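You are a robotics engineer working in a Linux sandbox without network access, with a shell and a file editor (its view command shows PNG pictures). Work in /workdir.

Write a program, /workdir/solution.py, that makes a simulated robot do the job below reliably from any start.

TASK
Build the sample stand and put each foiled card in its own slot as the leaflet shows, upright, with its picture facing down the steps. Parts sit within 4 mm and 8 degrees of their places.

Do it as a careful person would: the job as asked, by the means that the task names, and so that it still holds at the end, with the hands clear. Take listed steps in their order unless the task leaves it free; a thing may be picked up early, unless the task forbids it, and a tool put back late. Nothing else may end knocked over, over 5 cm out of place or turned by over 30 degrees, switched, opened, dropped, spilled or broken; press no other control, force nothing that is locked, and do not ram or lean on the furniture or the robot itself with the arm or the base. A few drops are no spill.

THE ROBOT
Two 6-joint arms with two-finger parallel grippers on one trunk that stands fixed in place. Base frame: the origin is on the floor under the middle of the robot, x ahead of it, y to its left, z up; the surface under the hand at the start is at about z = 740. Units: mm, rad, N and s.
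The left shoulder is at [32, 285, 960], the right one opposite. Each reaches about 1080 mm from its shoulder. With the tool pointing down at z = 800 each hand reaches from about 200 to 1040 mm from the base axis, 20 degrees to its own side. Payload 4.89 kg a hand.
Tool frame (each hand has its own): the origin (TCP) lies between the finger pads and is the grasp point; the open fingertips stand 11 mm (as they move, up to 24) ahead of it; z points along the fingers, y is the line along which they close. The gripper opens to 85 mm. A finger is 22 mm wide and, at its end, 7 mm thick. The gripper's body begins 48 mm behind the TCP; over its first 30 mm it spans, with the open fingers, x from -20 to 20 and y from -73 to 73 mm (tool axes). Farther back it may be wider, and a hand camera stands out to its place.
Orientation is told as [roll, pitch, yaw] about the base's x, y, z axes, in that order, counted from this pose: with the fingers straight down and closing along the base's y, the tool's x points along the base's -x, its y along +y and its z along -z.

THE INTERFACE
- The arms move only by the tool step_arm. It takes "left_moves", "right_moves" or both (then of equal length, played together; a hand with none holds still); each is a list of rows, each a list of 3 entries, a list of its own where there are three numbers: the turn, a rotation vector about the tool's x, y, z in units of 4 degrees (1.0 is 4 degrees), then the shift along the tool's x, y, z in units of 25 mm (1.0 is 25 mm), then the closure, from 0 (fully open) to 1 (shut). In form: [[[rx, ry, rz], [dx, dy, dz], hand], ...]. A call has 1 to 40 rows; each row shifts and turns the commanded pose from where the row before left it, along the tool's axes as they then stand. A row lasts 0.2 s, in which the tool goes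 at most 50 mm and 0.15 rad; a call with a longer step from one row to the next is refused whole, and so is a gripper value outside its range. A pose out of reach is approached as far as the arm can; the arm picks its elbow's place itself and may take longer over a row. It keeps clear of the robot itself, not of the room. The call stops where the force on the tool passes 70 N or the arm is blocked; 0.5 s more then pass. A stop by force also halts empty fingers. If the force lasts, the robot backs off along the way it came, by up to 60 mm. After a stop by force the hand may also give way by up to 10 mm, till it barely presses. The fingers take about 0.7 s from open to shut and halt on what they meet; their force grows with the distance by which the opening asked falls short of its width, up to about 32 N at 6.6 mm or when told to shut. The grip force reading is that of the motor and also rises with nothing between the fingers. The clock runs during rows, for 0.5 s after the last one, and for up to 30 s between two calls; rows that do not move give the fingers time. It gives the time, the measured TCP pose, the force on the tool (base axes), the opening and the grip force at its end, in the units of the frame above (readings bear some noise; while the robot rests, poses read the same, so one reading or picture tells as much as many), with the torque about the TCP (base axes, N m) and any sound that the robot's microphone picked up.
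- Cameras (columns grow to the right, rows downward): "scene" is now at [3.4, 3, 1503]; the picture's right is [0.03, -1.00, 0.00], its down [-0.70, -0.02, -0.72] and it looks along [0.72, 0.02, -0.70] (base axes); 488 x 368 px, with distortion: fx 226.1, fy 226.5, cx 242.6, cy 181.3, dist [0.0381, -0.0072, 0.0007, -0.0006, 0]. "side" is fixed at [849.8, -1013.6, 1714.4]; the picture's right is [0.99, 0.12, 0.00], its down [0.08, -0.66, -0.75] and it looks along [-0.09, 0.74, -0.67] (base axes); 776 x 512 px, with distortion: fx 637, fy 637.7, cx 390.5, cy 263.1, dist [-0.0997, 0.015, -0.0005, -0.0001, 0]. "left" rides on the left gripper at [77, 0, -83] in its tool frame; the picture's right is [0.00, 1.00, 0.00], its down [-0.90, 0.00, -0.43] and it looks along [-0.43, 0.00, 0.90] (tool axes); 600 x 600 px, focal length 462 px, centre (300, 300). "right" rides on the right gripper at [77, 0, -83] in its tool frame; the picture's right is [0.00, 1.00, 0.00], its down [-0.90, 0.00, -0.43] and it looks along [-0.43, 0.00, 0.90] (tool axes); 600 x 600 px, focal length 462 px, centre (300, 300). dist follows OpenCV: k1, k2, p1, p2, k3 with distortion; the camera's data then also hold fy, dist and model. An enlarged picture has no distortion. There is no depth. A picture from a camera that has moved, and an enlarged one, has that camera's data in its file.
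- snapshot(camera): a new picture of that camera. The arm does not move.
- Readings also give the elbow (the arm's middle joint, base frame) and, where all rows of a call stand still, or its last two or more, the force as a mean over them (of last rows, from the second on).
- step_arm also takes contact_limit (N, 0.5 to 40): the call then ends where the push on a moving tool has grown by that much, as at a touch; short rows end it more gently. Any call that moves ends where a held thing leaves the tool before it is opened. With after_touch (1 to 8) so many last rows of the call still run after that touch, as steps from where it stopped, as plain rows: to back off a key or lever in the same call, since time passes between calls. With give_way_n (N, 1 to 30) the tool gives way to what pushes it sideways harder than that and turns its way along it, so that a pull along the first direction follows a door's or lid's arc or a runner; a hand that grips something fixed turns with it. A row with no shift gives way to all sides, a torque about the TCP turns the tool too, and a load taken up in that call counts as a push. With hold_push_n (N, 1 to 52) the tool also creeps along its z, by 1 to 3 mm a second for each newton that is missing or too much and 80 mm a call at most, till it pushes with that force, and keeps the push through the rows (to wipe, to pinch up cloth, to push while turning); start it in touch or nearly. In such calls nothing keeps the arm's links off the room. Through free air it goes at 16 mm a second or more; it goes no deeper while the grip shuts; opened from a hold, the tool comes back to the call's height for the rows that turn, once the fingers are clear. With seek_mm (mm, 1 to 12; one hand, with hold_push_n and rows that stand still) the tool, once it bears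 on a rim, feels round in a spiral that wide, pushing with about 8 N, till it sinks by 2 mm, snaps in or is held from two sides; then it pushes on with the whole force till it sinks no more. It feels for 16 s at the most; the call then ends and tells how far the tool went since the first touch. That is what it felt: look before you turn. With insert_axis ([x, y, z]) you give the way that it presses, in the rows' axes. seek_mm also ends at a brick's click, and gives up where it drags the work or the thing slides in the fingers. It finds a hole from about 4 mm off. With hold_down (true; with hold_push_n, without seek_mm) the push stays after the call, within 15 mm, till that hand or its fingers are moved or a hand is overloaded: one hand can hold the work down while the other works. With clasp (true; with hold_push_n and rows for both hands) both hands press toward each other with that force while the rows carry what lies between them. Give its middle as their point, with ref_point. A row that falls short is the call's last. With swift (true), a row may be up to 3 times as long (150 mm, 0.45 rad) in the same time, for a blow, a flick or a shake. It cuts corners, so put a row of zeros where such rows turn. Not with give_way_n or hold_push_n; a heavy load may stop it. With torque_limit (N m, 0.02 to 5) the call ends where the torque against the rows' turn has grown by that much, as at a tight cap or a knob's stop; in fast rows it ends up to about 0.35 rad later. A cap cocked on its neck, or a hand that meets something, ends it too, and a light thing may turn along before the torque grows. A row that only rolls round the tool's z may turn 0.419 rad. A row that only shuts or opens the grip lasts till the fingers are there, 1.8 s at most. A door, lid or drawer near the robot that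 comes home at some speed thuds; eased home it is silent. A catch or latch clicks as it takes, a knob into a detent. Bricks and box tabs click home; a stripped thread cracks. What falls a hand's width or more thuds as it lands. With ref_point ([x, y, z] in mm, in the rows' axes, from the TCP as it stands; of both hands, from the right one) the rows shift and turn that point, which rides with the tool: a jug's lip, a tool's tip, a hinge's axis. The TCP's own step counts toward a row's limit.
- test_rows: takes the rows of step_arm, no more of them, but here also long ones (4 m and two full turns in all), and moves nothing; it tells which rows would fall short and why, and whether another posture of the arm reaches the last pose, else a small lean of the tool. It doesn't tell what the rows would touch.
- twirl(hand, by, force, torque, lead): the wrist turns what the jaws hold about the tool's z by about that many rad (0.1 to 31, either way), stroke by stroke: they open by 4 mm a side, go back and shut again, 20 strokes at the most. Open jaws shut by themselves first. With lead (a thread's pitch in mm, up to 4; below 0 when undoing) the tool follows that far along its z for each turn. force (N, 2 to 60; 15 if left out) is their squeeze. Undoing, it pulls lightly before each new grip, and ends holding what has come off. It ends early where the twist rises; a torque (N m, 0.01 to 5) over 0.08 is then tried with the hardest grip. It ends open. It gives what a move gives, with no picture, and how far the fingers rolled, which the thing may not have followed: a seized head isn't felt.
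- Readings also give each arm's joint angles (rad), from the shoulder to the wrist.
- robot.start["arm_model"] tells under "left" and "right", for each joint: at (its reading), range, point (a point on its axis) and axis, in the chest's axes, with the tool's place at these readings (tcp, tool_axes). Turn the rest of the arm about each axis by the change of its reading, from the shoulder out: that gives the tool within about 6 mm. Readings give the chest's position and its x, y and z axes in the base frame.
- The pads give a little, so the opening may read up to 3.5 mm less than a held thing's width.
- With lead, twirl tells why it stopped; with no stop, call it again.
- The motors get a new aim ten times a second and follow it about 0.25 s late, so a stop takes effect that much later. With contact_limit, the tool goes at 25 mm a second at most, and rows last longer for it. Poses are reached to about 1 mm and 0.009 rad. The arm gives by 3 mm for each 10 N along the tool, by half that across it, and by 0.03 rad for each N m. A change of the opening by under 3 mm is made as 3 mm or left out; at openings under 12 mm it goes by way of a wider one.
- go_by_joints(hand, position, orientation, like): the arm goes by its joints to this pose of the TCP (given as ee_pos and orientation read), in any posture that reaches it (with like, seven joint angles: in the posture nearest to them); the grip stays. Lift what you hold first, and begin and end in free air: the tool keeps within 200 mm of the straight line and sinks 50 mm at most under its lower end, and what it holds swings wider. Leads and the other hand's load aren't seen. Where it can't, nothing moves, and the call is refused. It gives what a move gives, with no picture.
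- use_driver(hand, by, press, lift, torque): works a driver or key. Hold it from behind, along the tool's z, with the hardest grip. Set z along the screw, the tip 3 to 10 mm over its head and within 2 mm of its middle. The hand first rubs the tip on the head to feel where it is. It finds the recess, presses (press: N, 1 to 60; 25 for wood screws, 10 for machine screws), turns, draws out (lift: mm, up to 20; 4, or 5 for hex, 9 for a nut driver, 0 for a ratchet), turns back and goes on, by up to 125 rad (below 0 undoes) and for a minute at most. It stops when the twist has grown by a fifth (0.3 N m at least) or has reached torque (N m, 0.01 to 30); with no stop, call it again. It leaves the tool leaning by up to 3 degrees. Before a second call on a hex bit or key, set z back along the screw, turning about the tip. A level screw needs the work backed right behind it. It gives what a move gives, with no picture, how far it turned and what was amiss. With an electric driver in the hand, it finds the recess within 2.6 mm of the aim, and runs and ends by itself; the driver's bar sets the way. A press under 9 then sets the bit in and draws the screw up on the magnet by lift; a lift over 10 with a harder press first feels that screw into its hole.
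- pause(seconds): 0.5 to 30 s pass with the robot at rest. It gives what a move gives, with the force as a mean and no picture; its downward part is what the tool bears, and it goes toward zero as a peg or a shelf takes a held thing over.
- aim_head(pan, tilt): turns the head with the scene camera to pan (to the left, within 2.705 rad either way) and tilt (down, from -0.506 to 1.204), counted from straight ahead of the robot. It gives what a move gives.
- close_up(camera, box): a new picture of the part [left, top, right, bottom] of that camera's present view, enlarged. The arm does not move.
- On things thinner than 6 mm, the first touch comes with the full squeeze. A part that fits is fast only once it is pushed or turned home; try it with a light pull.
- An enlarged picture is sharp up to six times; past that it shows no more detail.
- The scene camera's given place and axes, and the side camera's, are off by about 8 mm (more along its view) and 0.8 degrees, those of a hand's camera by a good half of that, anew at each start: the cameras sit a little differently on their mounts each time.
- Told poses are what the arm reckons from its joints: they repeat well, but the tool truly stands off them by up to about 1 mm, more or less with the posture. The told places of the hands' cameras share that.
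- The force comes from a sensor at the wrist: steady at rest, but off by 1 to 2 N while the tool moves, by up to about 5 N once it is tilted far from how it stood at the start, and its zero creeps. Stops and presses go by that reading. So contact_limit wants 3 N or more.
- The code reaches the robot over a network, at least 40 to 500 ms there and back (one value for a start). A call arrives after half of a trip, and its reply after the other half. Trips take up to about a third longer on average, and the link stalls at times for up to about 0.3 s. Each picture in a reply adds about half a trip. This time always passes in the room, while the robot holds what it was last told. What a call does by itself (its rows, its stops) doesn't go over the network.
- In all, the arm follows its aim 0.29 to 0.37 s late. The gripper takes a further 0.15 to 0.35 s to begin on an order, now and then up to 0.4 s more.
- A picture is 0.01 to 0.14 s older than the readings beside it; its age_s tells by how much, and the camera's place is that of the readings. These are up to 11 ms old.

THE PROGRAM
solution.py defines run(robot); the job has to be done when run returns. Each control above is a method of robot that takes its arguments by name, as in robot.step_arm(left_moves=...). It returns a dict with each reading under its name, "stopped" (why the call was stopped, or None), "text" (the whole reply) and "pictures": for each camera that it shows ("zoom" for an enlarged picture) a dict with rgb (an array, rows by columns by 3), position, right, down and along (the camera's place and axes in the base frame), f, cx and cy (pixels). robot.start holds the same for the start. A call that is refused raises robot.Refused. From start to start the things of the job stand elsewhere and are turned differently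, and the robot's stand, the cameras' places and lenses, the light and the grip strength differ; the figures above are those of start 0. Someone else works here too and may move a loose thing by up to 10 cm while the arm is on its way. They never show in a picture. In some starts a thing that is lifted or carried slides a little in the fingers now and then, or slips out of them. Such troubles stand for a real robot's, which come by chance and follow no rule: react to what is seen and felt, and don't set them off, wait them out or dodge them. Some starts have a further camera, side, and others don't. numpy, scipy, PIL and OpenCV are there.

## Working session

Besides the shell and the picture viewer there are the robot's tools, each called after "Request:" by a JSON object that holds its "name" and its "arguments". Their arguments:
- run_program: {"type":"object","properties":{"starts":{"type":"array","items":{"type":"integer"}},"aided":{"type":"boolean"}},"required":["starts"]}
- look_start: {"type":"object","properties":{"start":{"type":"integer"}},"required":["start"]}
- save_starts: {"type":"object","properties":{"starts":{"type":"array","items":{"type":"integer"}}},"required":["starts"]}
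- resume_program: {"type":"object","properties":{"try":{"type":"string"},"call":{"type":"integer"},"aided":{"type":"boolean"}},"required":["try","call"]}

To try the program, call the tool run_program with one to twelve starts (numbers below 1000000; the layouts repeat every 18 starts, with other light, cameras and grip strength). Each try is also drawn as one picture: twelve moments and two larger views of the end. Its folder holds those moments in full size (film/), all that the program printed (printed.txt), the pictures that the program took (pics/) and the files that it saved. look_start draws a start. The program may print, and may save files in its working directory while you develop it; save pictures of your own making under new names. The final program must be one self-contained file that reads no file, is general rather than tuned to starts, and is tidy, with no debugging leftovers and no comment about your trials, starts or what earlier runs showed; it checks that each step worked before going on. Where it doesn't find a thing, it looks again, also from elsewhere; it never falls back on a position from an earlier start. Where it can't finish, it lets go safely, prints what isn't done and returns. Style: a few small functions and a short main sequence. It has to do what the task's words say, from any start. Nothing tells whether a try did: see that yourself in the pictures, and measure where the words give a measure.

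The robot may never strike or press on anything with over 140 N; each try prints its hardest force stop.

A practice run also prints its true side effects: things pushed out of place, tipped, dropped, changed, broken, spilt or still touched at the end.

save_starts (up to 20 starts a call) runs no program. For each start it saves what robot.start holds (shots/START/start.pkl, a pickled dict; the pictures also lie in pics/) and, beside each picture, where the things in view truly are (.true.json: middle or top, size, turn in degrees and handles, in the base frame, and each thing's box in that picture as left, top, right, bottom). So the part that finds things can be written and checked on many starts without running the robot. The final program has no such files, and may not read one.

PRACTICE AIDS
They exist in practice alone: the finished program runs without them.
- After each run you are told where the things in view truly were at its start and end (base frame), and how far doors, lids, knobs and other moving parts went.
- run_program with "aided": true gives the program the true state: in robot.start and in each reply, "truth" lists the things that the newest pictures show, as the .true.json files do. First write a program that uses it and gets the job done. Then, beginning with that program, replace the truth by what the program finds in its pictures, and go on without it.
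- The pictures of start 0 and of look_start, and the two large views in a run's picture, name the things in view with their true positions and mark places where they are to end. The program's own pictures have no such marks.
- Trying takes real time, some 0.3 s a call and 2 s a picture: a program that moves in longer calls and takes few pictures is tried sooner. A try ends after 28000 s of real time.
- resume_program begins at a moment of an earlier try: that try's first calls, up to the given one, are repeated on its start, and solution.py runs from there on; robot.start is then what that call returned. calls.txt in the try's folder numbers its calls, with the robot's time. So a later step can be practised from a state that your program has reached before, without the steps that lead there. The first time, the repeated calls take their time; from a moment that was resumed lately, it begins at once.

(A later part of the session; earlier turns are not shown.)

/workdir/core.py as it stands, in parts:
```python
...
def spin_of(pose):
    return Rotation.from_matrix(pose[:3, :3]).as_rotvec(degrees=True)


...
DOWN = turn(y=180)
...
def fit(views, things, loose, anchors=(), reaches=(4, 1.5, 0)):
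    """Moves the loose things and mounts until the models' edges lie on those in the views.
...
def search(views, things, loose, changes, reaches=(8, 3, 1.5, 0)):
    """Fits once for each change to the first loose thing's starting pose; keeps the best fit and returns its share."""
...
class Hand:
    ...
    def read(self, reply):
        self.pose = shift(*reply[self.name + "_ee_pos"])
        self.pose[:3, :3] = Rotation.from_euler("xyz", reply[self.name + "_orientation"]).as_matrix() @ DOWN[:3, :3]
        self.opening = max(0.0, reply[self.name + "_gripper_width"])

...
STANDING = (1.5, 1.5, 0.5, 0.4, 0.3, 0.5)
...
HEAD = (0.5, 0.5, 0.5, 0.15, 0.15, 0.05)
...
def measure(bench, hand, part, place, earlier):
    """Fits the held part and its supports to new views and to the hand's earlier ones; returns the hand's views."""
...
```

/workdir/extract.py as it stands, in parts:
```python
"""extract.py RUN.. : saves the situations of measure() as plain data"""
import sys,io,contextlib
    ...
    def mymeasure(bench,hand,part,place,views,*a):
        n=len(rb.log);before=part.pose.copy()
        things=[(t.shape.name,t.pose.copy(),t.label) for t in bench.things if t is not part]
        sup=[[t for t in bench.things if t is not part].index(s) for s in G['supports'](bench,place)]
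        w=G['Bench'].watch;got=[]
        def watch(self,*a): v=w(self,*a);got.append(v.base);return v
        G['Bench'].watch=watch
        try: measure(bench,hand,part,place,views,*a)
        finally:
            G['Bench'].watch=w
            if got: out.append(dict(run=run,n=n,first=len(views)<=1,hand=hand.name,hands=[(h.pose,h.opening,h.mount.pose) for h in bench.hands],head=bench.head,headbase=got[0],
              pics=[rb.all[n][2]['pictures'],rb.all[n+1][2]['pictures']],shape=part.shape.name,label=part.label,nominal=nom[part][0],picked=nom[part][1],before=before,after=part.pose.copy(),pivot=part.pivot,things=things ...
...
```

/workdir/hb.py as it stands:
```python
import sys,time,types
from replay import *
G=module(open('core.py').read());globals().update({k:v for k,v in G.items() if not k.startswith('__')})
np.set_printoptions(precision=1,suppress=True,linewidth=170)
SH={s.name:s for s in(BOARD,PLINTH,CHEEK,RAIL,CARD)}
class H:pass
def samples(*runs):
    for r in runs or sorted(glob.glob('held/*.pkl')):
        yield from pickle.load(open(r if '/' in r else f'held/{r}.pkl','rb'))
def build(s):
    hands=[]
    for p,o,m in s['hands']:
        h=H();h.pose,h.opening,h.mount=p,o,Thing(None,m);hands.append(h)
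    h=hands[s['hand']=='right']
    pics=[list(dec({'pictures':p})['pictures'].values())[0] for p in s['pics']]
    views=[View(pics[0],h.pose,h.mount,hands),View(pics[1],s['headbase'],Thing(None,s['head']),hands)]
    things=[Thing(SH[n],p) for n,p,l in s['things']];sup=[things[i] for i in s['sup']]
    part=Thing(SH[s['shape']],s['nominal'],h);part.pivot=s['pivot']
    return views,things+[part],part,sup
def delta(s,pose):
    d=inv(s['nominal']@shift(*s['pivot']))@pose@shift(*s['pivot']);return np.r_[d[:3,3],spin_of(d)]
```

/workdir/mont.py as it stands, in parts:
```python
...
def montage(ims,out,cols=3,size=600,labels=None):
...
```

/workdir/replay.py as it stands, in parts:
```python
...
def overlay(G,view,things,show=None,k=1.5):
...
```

```bash
cd /workdir && cat > tins.py <<'E'
import sys,re,glob
for f in sorted(glob.glob('runs/%s*/printed.txt'%sys.argv[1])):
    L=open(f).read().splitlines();kind=None;out=[]
    for i,l in enumerate(L):
        if l.startswith('PLAN'): kind=l.split()[1]
        m=re.search(r'#(\d+) feel went \[(.*?)\] left (\S+) F \[(.*?)\].*miss (.*)',l)
        if m and 'STOP' in L[i-1] and float(m[3])>(2.5 if float(m[2].split()[2])<-3 else 1.55): out.append('   %s #%s dz %s left %s F %s miss %s'%(kind,m[1],m[2].split()[2],m[3],m[4],m[5]))
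        if 'STOP' in l and 'touch' not in l and 'left the tool' not in l: out.append('      '+l.split(':')[1][:70])
    print(f.split('/')[1]);print('\n'.join(out))
E
python3 tins.py 01[12] | grep -v '^$' | head -90
```

```text
011_start100
   cheek #43 dz -2. left 6.40 F 2.5, -0.1, -1.0 miss 1.26 | -0.42 -0.17
       it sank and bears again, or is held from two sides
   card #203 dz -3. left 2.10 F -0.2, -0.2, -0.3 miss 0.76 | -0.37 -0.16
011_start102
011_start106
   cheek #44 dz -0.2 left 8.37 F 0.7, -0.5, 1.5 miss 0.22 | -0.12 0.17
       it sank and bears again, or is held from two sides
   cheek #68 dz -4.6 left 2.57 F -0.7, 0.8, 1.0 miss -0.16 | 0.13 0.21
   card #311 dz -6.8 left 3.36 F -0.4, 1.3, 0.2 miss 0.19 | 0.30 0.44
011_start107
   card #332 dz -7. left 2.76 F 0.4, 0.5, 1.0 miss -0.10 | -0.21 -0.01
011_start5
   card #223 dz -2.6 left 7.12 F 0.5, 1.4, 1.3 miss 0.00 | 0.13 -0.02
012_start2016
   cheek #44 dz -2.9 left 6.41 F 1.3, -0.6, 1.2 miss -1.45 | -0.00 0.47
       it sank and bears again, or is held from two sides
   rail #173 dz -0.4 left 1.65 F -0.5, 0.1, 1.7 miss -0.26 | -0.16 -0.80
   rail #174 dz 0. left 6.81 F -0.3, 0.0, 1.4 miss 0.07 | 0.01 -0.85
   rail #180 dz -11.7 left 2.62 F -0.2, 0.0, 0.5 miss -0.75 | -0.40 -0.34
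   rail #185 dz -0.2 left 2.82 F -0.4, 0.7, 1.3 miss 0.05 | 0.26 -0.12
   rail #186 dz 0.1 left 8.07 F -0.4, -0.1, 1.7 miss 0.41 | 0.11 -0.25
   rail #198 dz -14.8 left 9.22 F 0.1, -0.8, -0.1 miss -0.00 | 1.14 0.48
   rail #231 dz -0.7 left 2.53 F -0.7, -0.2, 0.8 miss 0.54 | -0.30 -0.40
   rail #232 dz -1.4 left 3.64 F 0.1, -0.4, -0.6 miss 0.10 | -0.24 -0.34
   rail #234 dz -1. left 6.40 F -0.2, 0.1, 1.5 miss -0.24 | 0.13 0.03
   rail #245 dz 0. left 3.04 F -0.5, 0.3, 0.6 miss -0.19 | 0.01 0.00
   rail #246 dz 0.1 left 8.32 F 0.3, -0.1, 1.1 miss -0.09 | 0.30 0.51
   rail #258 dz -14.2 left 9.83 F -0.8, 0.0, 1.1 miss 0.60 | 0.13 0.27
012_start2017
   cheek #66 dz -0.8 left 7.82 F -0.3, 0.0, -0.5 miss -0.36 | 0.32 0.04
   card #344 dz -1.2 left 3.49 F 0.1, -0.3, 0.5 miss -1.09 | 0.04 -0.07
012_start2018
   cheek #66 dz -1.4 left 5.87 F -0.3, 0.1, 0.9 miss 0.65 | 0.24 -0.00
       it sank and bears again, or is held from two sides
012_start2019
012_start2020
012_start2021
   cheek #44 dz -0.9 left 7.99 F 2.3, -0.7, 0.6 miss 0.74 | 0.27 0.16
       it sank and bears again, or is held from two sides
   cheek #46 dz -0.2 left 1.57 F 0.8, -0.1, 0.0 miss 2.06 | -0.17 0.01
012_start2022
       it sank and bears again, or is held from two sides
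   rail #134 dz 0. left 8.46 F 0.7, 0.4, 2.7 miss -0.13 | -0.07 0.44
012_start2023
       it sank and bears again, or is held from two sides
   cheek #66 dz -2.7 left 2.27 F 1.0, -0.1, 1.3 miss -0.13 | -0.05 0.45
       it sank and bears again, or is held from two sides
   cheek #68 dz -0.1 left 4.06 F 0.1, 0.3, 0.6 miss 2.07 | -0.15 0.35
   cheek #81 dz -0.2 left 8.56 F -1.9, 0.5, 0.6 miss 0.08 | 0.13 0.02
       it sank and bears again, or is held from two sides
   rail #104 dz -2.6 left 2.98 F -1.1, 0.5, 0.4 miss 0.14 | 0.78 -0.25
   rail #116 dz -2.2 left 2.29 F -0.8, 0.4, -0.7 miss -0.26 | 0.88 0.08
012_start2024
   cheek #44 dz -3.6 left 5.81 F 1.2, 0.4, 0.5 miss -0.98 | 0.15 0.68
       it sank and bears again, or is held from two sides
   rail #129 dz -14.6 left 9.43 F 0.5, 1.5, -0.3 miss 0.50 | -0.11 0.51
   card #348 dz -2.5 left 7.68 F -1.0, -1.0, 1.0 miss -0.51 | 0.46 0.54
012_start2025
   cheek #69 dz -1. left 7.34 F 2.4, 0.2, 0.7 miss 1.15 | -0.05 0.22
       it sank and bears again, or is held from two sides
   cheek #93 dz -1.5 left 6.14 F 0.5, 0.4, 0.3 miss -0.60 | -0.37 -0.20
```

```bash
cd /workdir && python3 - <<'E'
s=open('extract.py').read()
s=s.replace("        try: measure(bench,hand,part,place,views,*a)\n","        try: return measure(bench,hand,part,place,views,*a)\n").replace("first=len(views)<=1","first=not views")
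open('extract.py','w').write(s)
E
mkdir -p held_old && mv held/*.pkl held_old/; export OMP_NUM_THREADS=1; (python3 extract.py 012_start2016 012_start2017 012_start2018 012_start2019 >/tmp/a.txt 2>&1 &); timeout 570 python3 extract.py 012_start2021 012_start2023 012_start2025 012_start2024; cat /tmp/a.txt
```

```text
012_start2021 28
012_start2023 34
012_start2025 28
012_start2024 30
012_start2016 18
012_start2017 32
012_start2018 28
```

```bash
cd /workdir && cat > th4.py <<'E'
from hb import *
ims=[];names=[]
for s in samples():
    tag='%s:%d'%(s['run'][9:],s['n'])
    if s['shape']!='cheek':continue
    d=inv(s['nominal'])@s['after']
    print(tag,s['hand'],s['first'],'lean %.0f'%spin_of(s['nominal']@DOWN)[1],'foot x,z,pitch',np.r_[d[[0,2],3],spin_of(d)[1]])
    if tag not in ('2025:82','2018:56','2021:33'):continue
    views,things,part,sup=build(s)
    fit(views,things,{**dict.fromkeys(sup,STANDING),views[1].mount:HEAD},reaches=(6,2.5,1))
    for v in views: ims.append(overlay(G,v,things,[part],k=2.2 if v is views[0] else 5)[(0 if v is views[0] else 400):][:1320,(0 if v is views[0] else 560):][:,:1320]);names.append(tag)
montage(ims[0::2]+ims[1::2],'pics/m.png',len(ims)//2,660,names[0::2]*2)
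E
python3 th4.py
```

```text
2016:34 left True lean 22 foot x,z,pitch [ 0.8 -0.8 -1.4]
2016:38 left False lean 22 foot x,z,pitch [ 1.1 -0.9 -1.6]
2016:58 left True lean 0 foot x,z,pitch [-0.1  0.9 -0.4]
2016:62 left False lean 0 foot x,z,pitch [-0.2  0.9 -0.2]
2017:34 left True lean 15 foot x,z,pitch [-0.2  0.6 -0.1]
2017:38 left False lean 15 foot x,z,pitch [-0.5 -0.3  0.5]
2017:56 left True lean 0 foot x,z,pitch [-0.4  0.2  1.2]
2017:60 left False lean 0 foot x,z,pitch [-0.6 -0.8  1.9]
2018:34 left True lean 38 foot x,z,pitch [-0.4  0.5 -0.2]
2018:38 left False lean 38 foot x,z,pitch [-0.4  0.7 -0.4]
2018:56 left True lean 8 foot x,z,pitch [-0.6 -1.5  1.8]
2018:60 left False lean 8 foot x,z,pitch [-0.7 -2.2  2.2]
2021:34 left True lean 22 foot x,z,pitch [ 1.1 -0.  -1.4]
2021:38 left False lean 22 foot x,z,pitch [ 1.  -0.2 -1.3]
2021:58 left True lean 0 foot x,z,pitch [-0.4  0.   0.5]
2021:62 left False lean 0 foot x,z,pitch [ 0.  -0.3  0.3]
2023:34 left True lean 22 foot x,z,pitch [ 1.3  0.6 -1.4]
2023:38 left False lean 22 foot x,z,pitch [ 0.9  0.6 -1.1]
2023:57 left True lean 0 foot x,z,pitch [0.7 0.3 0.1]
2023:61 left False lean 0 foot x,z,pitch [ 1.4 -0.1 -0.2]
2023:71 left True lean 0 foot x,z,pitch [-2.   1.3  4.4]
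2023:75 left False lean 0 foot x,z,pitch [-2.2  1.5  4.8]
2024:34 left True lean 22 foot x,z,pitch [ 0.4  0.2 -0.6]
2024:38 left False lean 22 foot x,z,pitch [ 0.8 -3.6  1. ]
2024:58 left True lean 0 foot x,z,pitch [-0.1  0.3  1.1]
2024:62 left False lean 0 foot x,z,pitch [-0.1  0.3  1.1]
2025:59 left True lean 22 foot x,z,pitch [ 0.6 -2.   0.8]
2025:63 left False lean 22 foot x,z,pitch [ 1.1 -1.9  0.3]
2025:83 left True lean 0 foot x,z,pitch [-0.   0.1  1.1]
2025:87 left False lean 0 foot x,z,pitch [-0.3 -0.6  1.7]
```

```bash
cd /workdir && sed -i "s/('2025:82','2018:56','2021:33')/('2025:83','2018:56','2021:34')/; s/^    print(tag.*//" th4.py && python3 th4.py
```

```text
(no output)
```

View /workdir/pics/m.png

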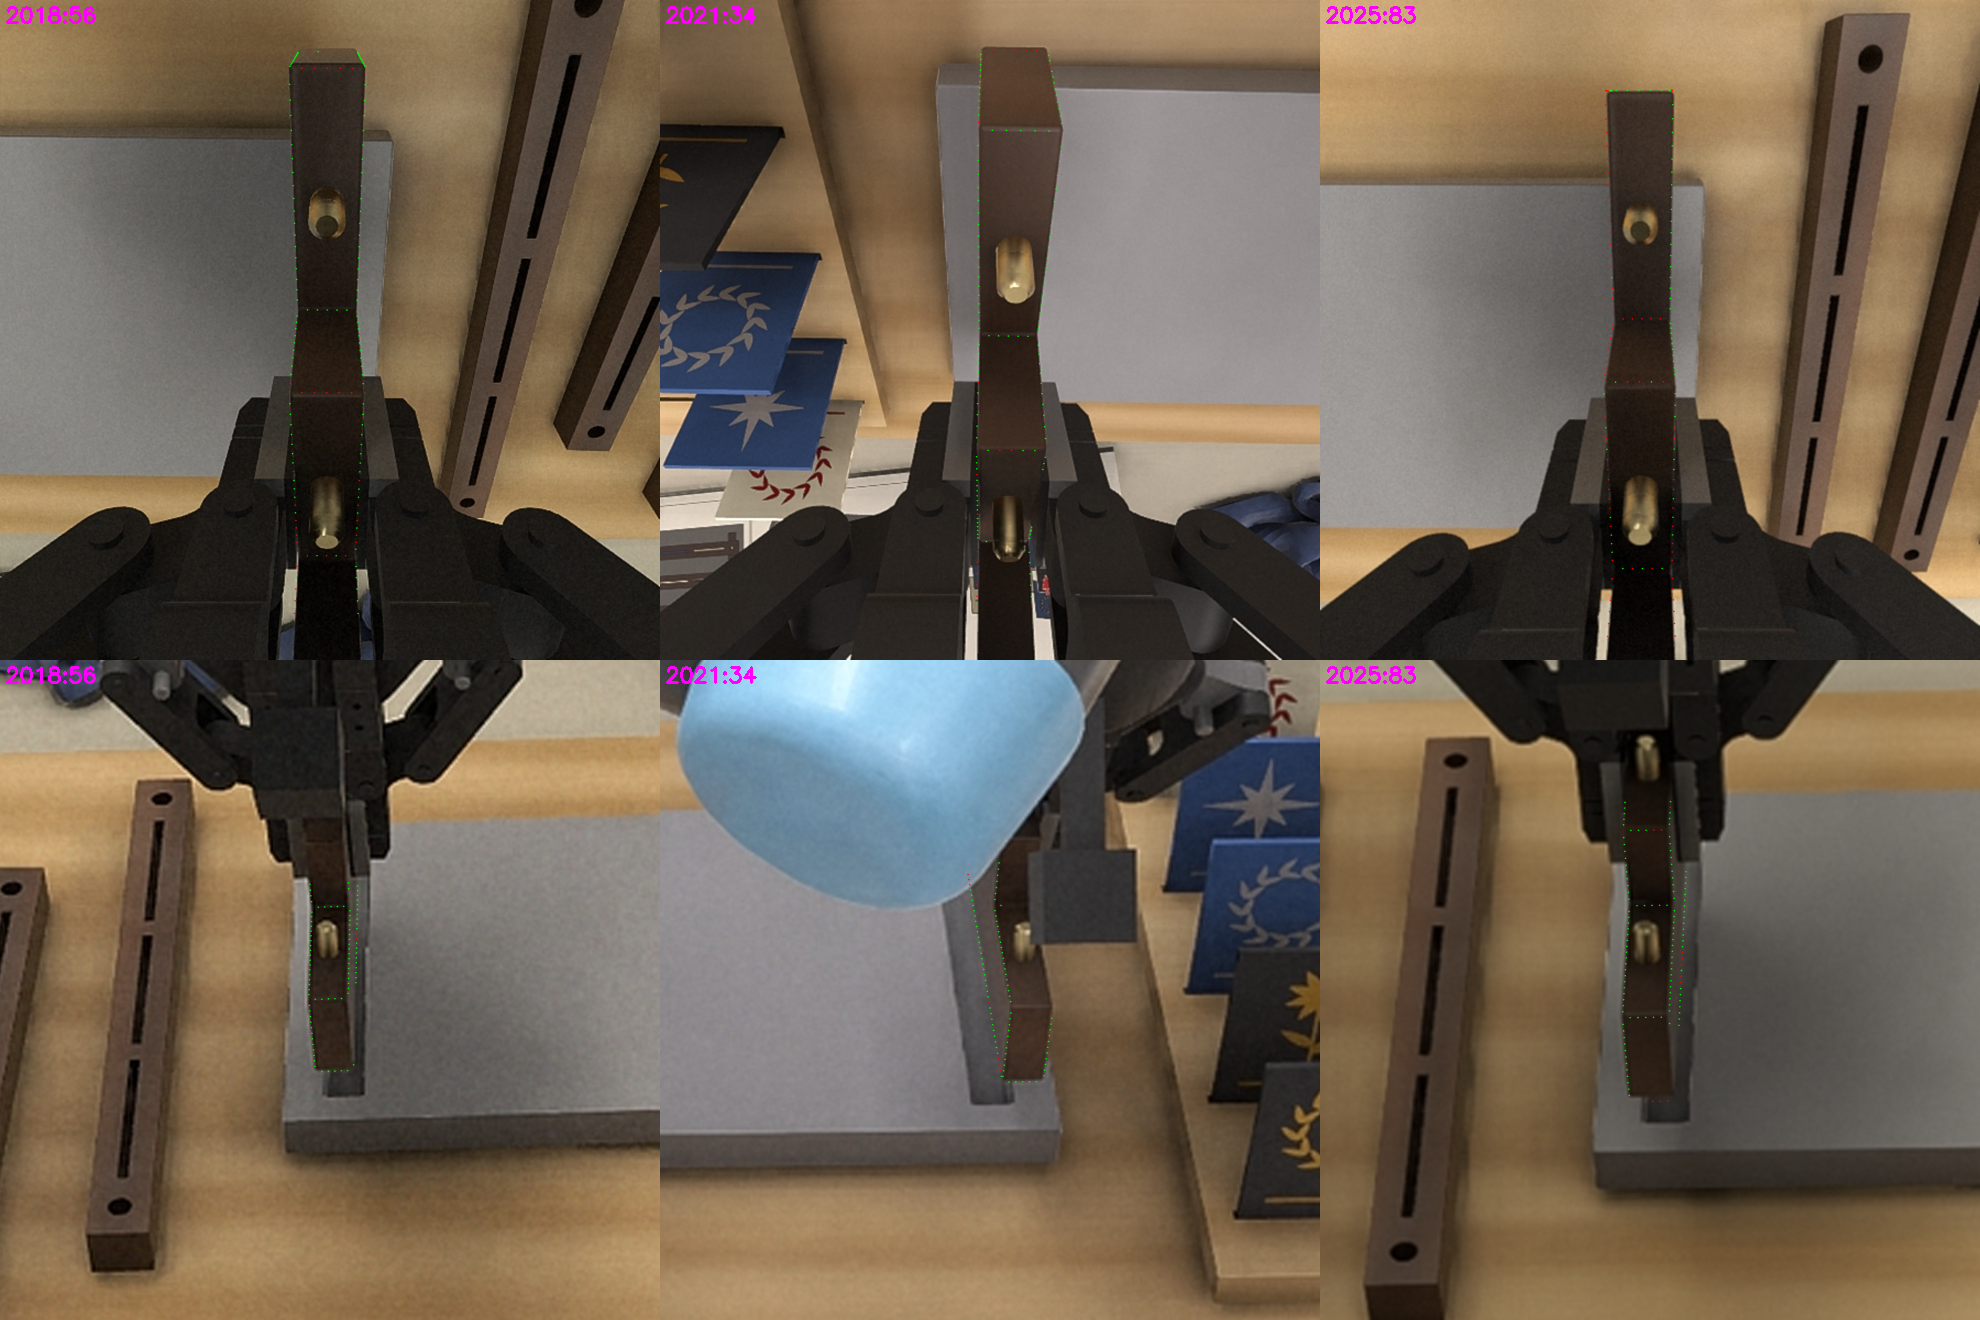

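```bash
cd /workdir && python3 - <<'E'
import cv2,numpy as np
a=cv2.imread('runs/012_start2025/film.png');print(a.shape)
h=a.shape[0];b=cv2.imread('runs/012_start2016/film.png');c=cv2.imread('runs/012_start2022/film.png')
t=int(h*0.55)
cv2.imwrite('pics/m.png',cv2.resize(np.vstack([a[t:],b[t:],c[t:]]),None,fx=.8,fy=.8,interpolation=cv2.INTER_AREA))
E
grep -v "SURVEY\|AGAIN card" runs/012_start2016/printed.txt | awk '/PLAN rail/{c++} c>=2' | head -48 | cut -c1-165
```

```text
(1000, 1280, 3)
PLAN rail None [802.5  240.1  753.71] left tool z [ 0.13  0.   -0.99] x [-0.99  0.   -0.13] hold [ 3.11 -0.   27.93] spare 191 43
   #96 search(1 views) rail 0.92 d=-0.07 0.04 -0.48 -0.01 -0.02 -0.00
   #98 feel went [ -0.3   1.2 -20.5] left 0.80 F [0.4, 0.1, -0.2] T [-0.01, 0.05, 0.01] 
   #99 grip 0 -> 20.0  26.0 N  F [0.1, -0.1, 0.4]
   #100 STOP stopped in row 6 (left hand): the held thing left the tool
Setback: the left hand was stopped: stopped in row 6 (left hand): the held thing left the tool; the commanded pose is now the measured one.
   #101 grip 10 -> 10.1  0.0 N  F [0.5, -0.1, -0.1]
   #107 fit(2 views) plinth 0.93 d=-0.75 0.21 -0.31 0.00 0.00 0.10 | cheek 0.95 d=-1.11 0.17 -0.25 -0.15 0.11 0.11 | cheek 0.97 d=-1.63 0.43 -0.12 0.17 -0.07 0.34 | 
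   SEATED rail of step 1 True 1.00 0.52 mm 0.09 deg [767.99 -44.87 799.3 ]
   #118 fit(7 views) rail 0.87 d=0.07 0.18 0.09 -0.02 -0.16 -0.03
   #118 search(7 views) rail 0.87 d=0.00 -0.01 0.01 -0.02 -0.03 0.00
   #118 fit(7 views) rail 0.99 d=0.09 -1.31 -0.72 -0.01 0.07 0.01
   #118 search(7 views) rail 0.99 d=-0.06 -0.02 -0.14 -0.01 0.04 -0.00
AGAIN rail None [802.71 130.24 752.95] [-0.09 -0.17 -0.02]
AGAIN rail None [802.39 242.11 752.37] [  0.2   -0.   179.98]
PLAN rail None [802.39 242.11 752.37] left tool z [ 0.13 -0.   -0.99] x [-0.99 -0.   -0.13] hold [ 3.11 -0.   27.93] spare 192 45
   #120 search(1 views) rail 0.46 d=0.44 -3.44 -0.11 0.01 0.06 0.03
   #122 feel went [ -0.5   0.  -21.2] left 0.09 F [0.0, -0.3, 1.1] T [0.06, 0.02, 0.04] 
   #123 grip 0 -> 20.0  25.6 N  F [0.0, -0.3, 0.6]
   #127 fit(2 views) cheek 0.91 d=1.49 -0.35 -0.54 -0.28 0.27 -0.33 | cheek 0.78 d=1.07 -0.08 0.38 0.14 -0.01 -0.11 | cam 0.00 d=-0.00 -0.04 -0.04 0.05 0.00 -0.00
   #127 search(2 views) rail* 0.52 d=7.67 -0.00 0.63 0.00 -0.38 0.00
   #127 fit(2 views) rail* 0.56 d=-0.06 -0.04 -0.07 -0.01 -0.00 0.03 | cheek 0.90 d=-0.04 -0.00 -0.22 0.02 0.09 -0.02 | cheek 0.80 d=0.52 -0.08 -0.05 0.05 -0.03 0.01
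   #129 feel went [  0.4   0.2 -13.9] left 0.36 F [0.3, -0.1, 0.0] T [0.07, 0.05, 0.02] 
   #131 fit(3 views) cheek 0.92 d=-0.07 0.00 -0.02 0.01 0.08 0.01 | cheek 0.92 d=0.09 -0.12 0.10 -0.08 0.05 0.12 | cam 0.00 d=-0.01 -0.04 -0.06 0.07 0.01 -0.01
   #131 fit(3 views) rail* 0.56 d=0.08 -0.03 0.10 -0.01 -0.03 -0.05 | cheek 0.94 d=-0.01 -0.00 -0.05 0.01 0.02 0.00 | cheek 0.92 d=-0.05 -0.04 0.01 -0.05 0.01 0.03 |
   #132 feel went [-0.2  0.  -2.1] left 0.22 F [0.4, -0.3, -0.5] T [0.07, 0.06, 0.01] miss 0.04 | 0.24 0.03
   #133 feel went [ 0.   0.2 -2.1] left 0.22 F [-0.3, 0.0, -0.1] T [0.06, -0.04, 0.02] miss 0.03 | -0.02 -0.19
   #134 feel went [ 0.  -0.2 -2.8] left 0.82 F [0.1, -0.2, -0.2] T [0.07, 0.01, 0.01] miss -0.17 | -0.22 0.03
   #135 feel went [ 0.2  0.2 -3.1] left 1.23 F [0.1, 0.5, 1.8] T [-0.18, 0.01, 0.01] miss -0.14 | -0.22 -0.39
   #136 feel went [  0.5  -0.2 -10.5] left 0.63 F [-0.5, -0.1, 1.9] T [-0.09, 0.0, -0.02] miss -0.34 | -0.72 -0.89
   #137 grip 29 -> 29.2  0.1 N  F [0.0, -0.5, 0.8]
   #140 fit(2 views) rail 0.15 d=-0.50 -1.83 -0.08 0.04 0.06 0.63 | cheek 0.93 d=0.04 -0.75 0.03 0.02 -0.06 0.06 | cheek 0.89 d=-1.69 -0.52 0.31 0.05 0.11 -0.14 | ca
   SEATED rail of step 2 False 0.15 3.74 mm 1.19 deg [816.48 -45.3  823.65]
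Setback: the rail of step 2 does not sit right.
   #146 fit(2 views) plinth 0.90 d=-0.38 0.07 -0.14 0.04 0.03 0.10 | cheek 0.91 d=-1.05 0.84 -0.39 -0.15 0.11 0.08 | cheek 0.97 d=-1.68 1.12 0.09 0.08 -0.18 0.20 | r
   SEATED rail of step 1 True 0.99 0.52 mm 0.52 deg [767.77 -44.95 799.1 ]
   #157 fit(7 views) rail 0.84 d=-0.06 -0.14 0.13 -0.01 0.05 0.00
   #157 search(7 views) rail 0.84 d=-0.00 -0.00 0.00 -0.01 0.01 0.00
   #157 fit(7 views) rail 0.18 d=-0.81 0.11 -0.24 -0.01 -0.03 1.46
   #157 fit(7 views) rail 0.19 d=-8.74 9.56 3.09 19.49 1.11 0.78
   #157 fit(7 views) rail 0.16 d=1.01 -0.73 7.03 9.50 -2.30 1.17
   #157 fit(7 views) rail 0.51 d=23.59 -0.66 0.04 -0.01 0.05 -0.66
   #157 search(7 views) rail 0.52 d=14.58 0.08 0.09 -0.01 -0.03 -0.52
   #157 fit(7 views) rail 0.33 d=26.08 1.25 -0.46 -4.80 -0.39 -0.54
   #157 fit(7 views) rail 0.45 d=35.38 -5.36 -0.33 1.26 -1.10 -0.35
   #157 search(7 views) rail 0.48 d=5.96 -2.49 1.42 -2.32 -0.07 -0.12
   #157 fit(7 views) rail 0.37 d=-14.04 5.14 -0.16 -0.01 -0.06 0.39
   #157 fit(7 views) rail 0.31 d=9.15 -21.46 -6.86 -13.64 1.07 1.21
```

View /workdir/pics/m.png

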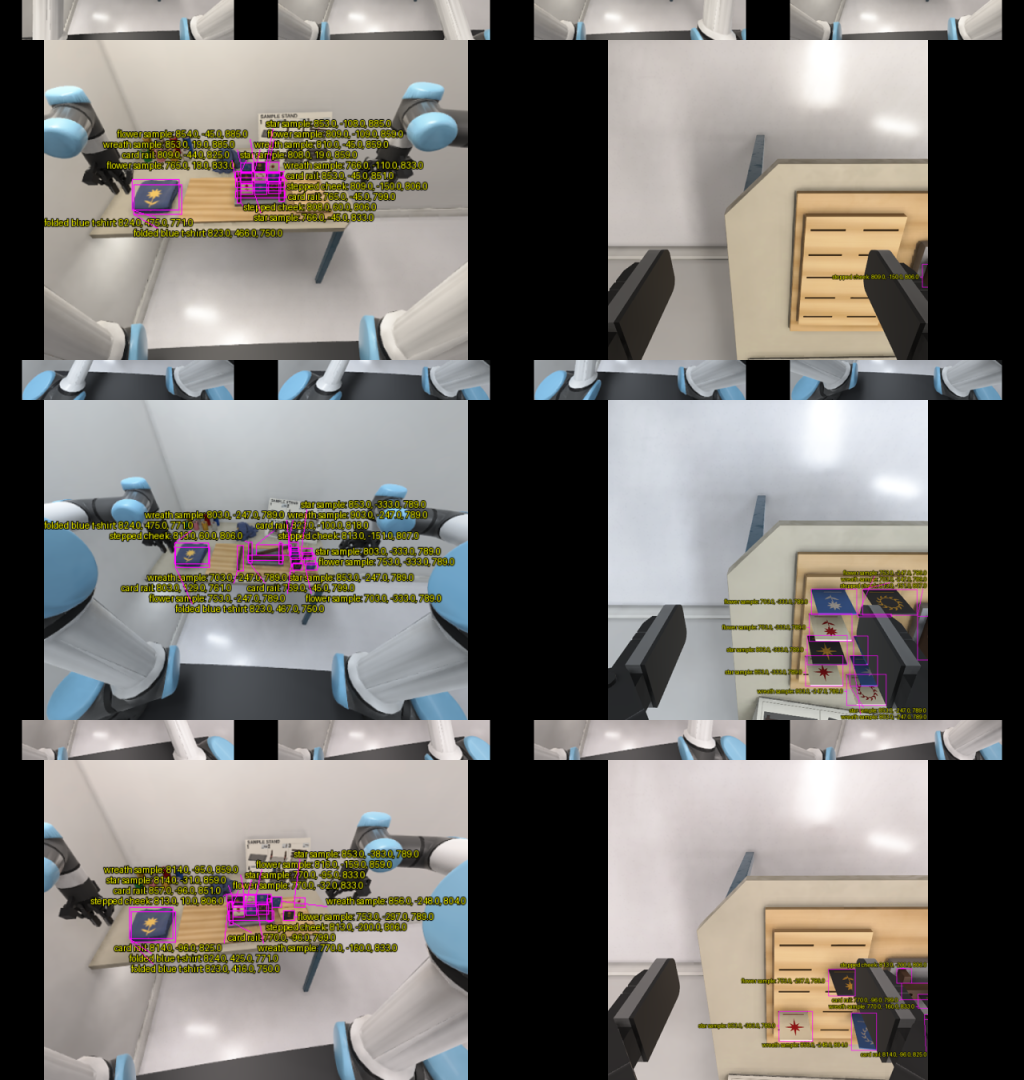

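```bash
cd /workdir && cat > tshare.py <<'E'
import sys,re,glob,numpy as np,collections
D=collections.defaultdict(list)
for f in sorted(glob.glob('runs/%s*/printed.txt'%sys.argv[1])):
    for l in open(f):
        m=re.search(r'#(\d+) (fit|search)\(([123]) views\) (cheek|rail|card)(\*?) (\d\.\d\d)',l)
        if m and (m[3]=='1' or m[5]) : D[m[2],m[3],m[4]+m[5]].append((float(m[6]),f.split('/')[1][9:]+':'+m[1]))
        m=re.search(r'SEATED .*(cheek|rail|card).* (True|False) (\S+)',l)
        if m: D['seated','',m[1]].append((float(m[3]),f.split('/')[1][9:]))
for k in sorted(D):
    v=sorted(D[k]);print(k,len(v),'med %.2f'%v[len(v)//2][0],' '.join('%.2f(%s)'%x for x in v[:7]))
E
python3 tshare.py 01[12]; python3 show.py 012_start2022 268 270 271 272 273 274 275 276 277 278 279 280 2>&1 | tail -3; grep -n "left the tool" runs/012_start2022/printed.txt | head -1; cat show.py; sed -n '268,290p' runs/012_start2022/calls.txt | cut -c1-80
```

```text
('fit', '1', 'card') 116 med 0.77 0.56(100:244) 0.58(2025:283) 0.59(2023:268) 0.61(2017:307) 0.61(2018:295) 0.62(106:207) 0.62(2017:285)
('fit', '2', 'card*') 122 med 0.85 0.62(2019:234) 0.64(2025:378) 0.67(2018:324) 0.67(2025:202) 0.69(2019:146) 0.70(2018:236) 0.70(2020:146)
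('fit', '2', 'cheek*') 29 med 0.81 0.57(2018:35) 0.69(2019:35) 0.69(2025:60) 0.72(106:35) 0.74(2023:58) 0.75(2025:84) 0.76(2021:35)
('fit', '2', 'rail*') 48 med 0.91 0.56(2016:127) 0.80(2025:108) 0.81(100:82) 0.84(100:151) 0.84(2025:179) 0.85(100:105) 0.85(2022:80)
('fit', '3', 'card*') 122 med 0.82 0.46(2024:343) 0.56(5:218) 0.61(2017:340) 0.62(2019:194) 0.65(2017:352) 0.65(2018:196) 0.66(2019:216)
('fit', '3', 'cheek*') 29 med 0.80 0.58(2018:39) 0.70(107:39) 0.70(2025:64) 0.72(106:39) 0.73(2022:62) 0.74(2024:63) 0.75(2018:61)
('fit', '3', 'rail*') 48 med 0.91 0.34(2016:170) 0.34(2016:182) 0.37(2016:230) 0.38(2016:242) 0.56(2016:131) 0.82(5:83) 0.86(100:109)
('search', '1', 'cheek') 33 med 0.90 0.06(102:27) 0.08(102:65) 0.09(102:84) 0.10(102:46) 0.76(2021:52) 0.82(2023:51) 0.82(2024:52)
('search', '1', 'rail') 47 med 0.93 0.46(2016:120) 0.73(2025:101) 0.74(2025:147) 0.74(2025:172) 0.77(2022:73) 0.83(2020:116) 0.83(2023:157)
('search', '2', 'card*') 122 med 0.80 0.58(2019:234) 0.60(2025:202) 0.61(2017:236) 0.61(2017:248) 0.65(2019:146) 0.65(2025:378) 0.66(2018:324)
('search', '2', 'cheek*') 29 med 0.78 0.43(2018:35) 0.62(2023:72) 0.65(2025:60) 0.66(106:35) 0.69(2023:58) 0.69(2025:84) 0.74(2020:35)
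('search', '2', 'rail*') 53 med 0.85 0.25(2016:250) 0.28(2016:190) 0.43(2024:125) 0.52(2016:127) 0.63(100:151) 0.74(2022:125) 0.74(2023:108)
('seated', '', 'card') 258 med 0.93 0.47(107) 0.47(2021) 0.55(2024) 0.57(107) 0.57(2018) 0.58(2018) 0.62(2020)
('seated', '', 'cheek') 28 med 0.84 0.54(2018) 0.58(2023) 0.66(2025) 0.74(2021) 0.75(2018) 0.75(2024) 0.76(2017)
('seated', '', 'rail') 51 med 0.97 0.15(2016) 0.87(2025) 0.88(2022) 0.89(2020) 0.90(2025) 0.92(2025) 0.92(2025)
    ims=[list(dec(log[i][2])['pictures'].values())[0]['rgb'] for i in ids]
         ~~~~~~~~~~~~~~~~~~~~~~~~~~~~~~~~~~~~~~~~~^^^
IndexError: list index out of range
260:   #290 STOP stopped in row 13 (right hand): the held thing left the tool
"""show.py RUN n n n : raw pictures of these calls"""
import sys
from replay import *
log=load(sys.argv[1]);ids=list(map(int,sys.argv[2:]))
if not ids: ids=[i for i,l in enumerate(log) if i and 'pictures' in l[2] and l[2]['pictures']]
ims=[list(dec(log[i][2])['pictures'].values())[0]['rgb'] for i in ids]
c=min(len(ims),4 if len(ims)>6 else 3 if len(ims)>4 else 2)
montage(ims,'pics/m.png',c,{1:1000,2:900,3:660,4:500}[c],ids)
268 530.8 s step_arm
269 530.9 s snapshot
270 531.1 s close_up
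271 537.6 s step_arm
272 539.1 s step_arm
273 539.3 s snapshot
274 539.5 s close_up
275 541.3 s step_arm
276 542.3 s step_arm
277 543.2 s step_arm
278 546.2 s step_arm
279 549.4 s step_arm
280 550.7 s step_arm
281 552.9 s step_arm
282 553.0 s snapshot
283 553.2 s close_up
284 556.5 s step_arm
285 556.6 s snapshot
286 558.1 s step_arm
287 563.1 s step_arm
288 564.7 s step_arm
289 566.6 s step_arm
290 569.8 s step_arm
```

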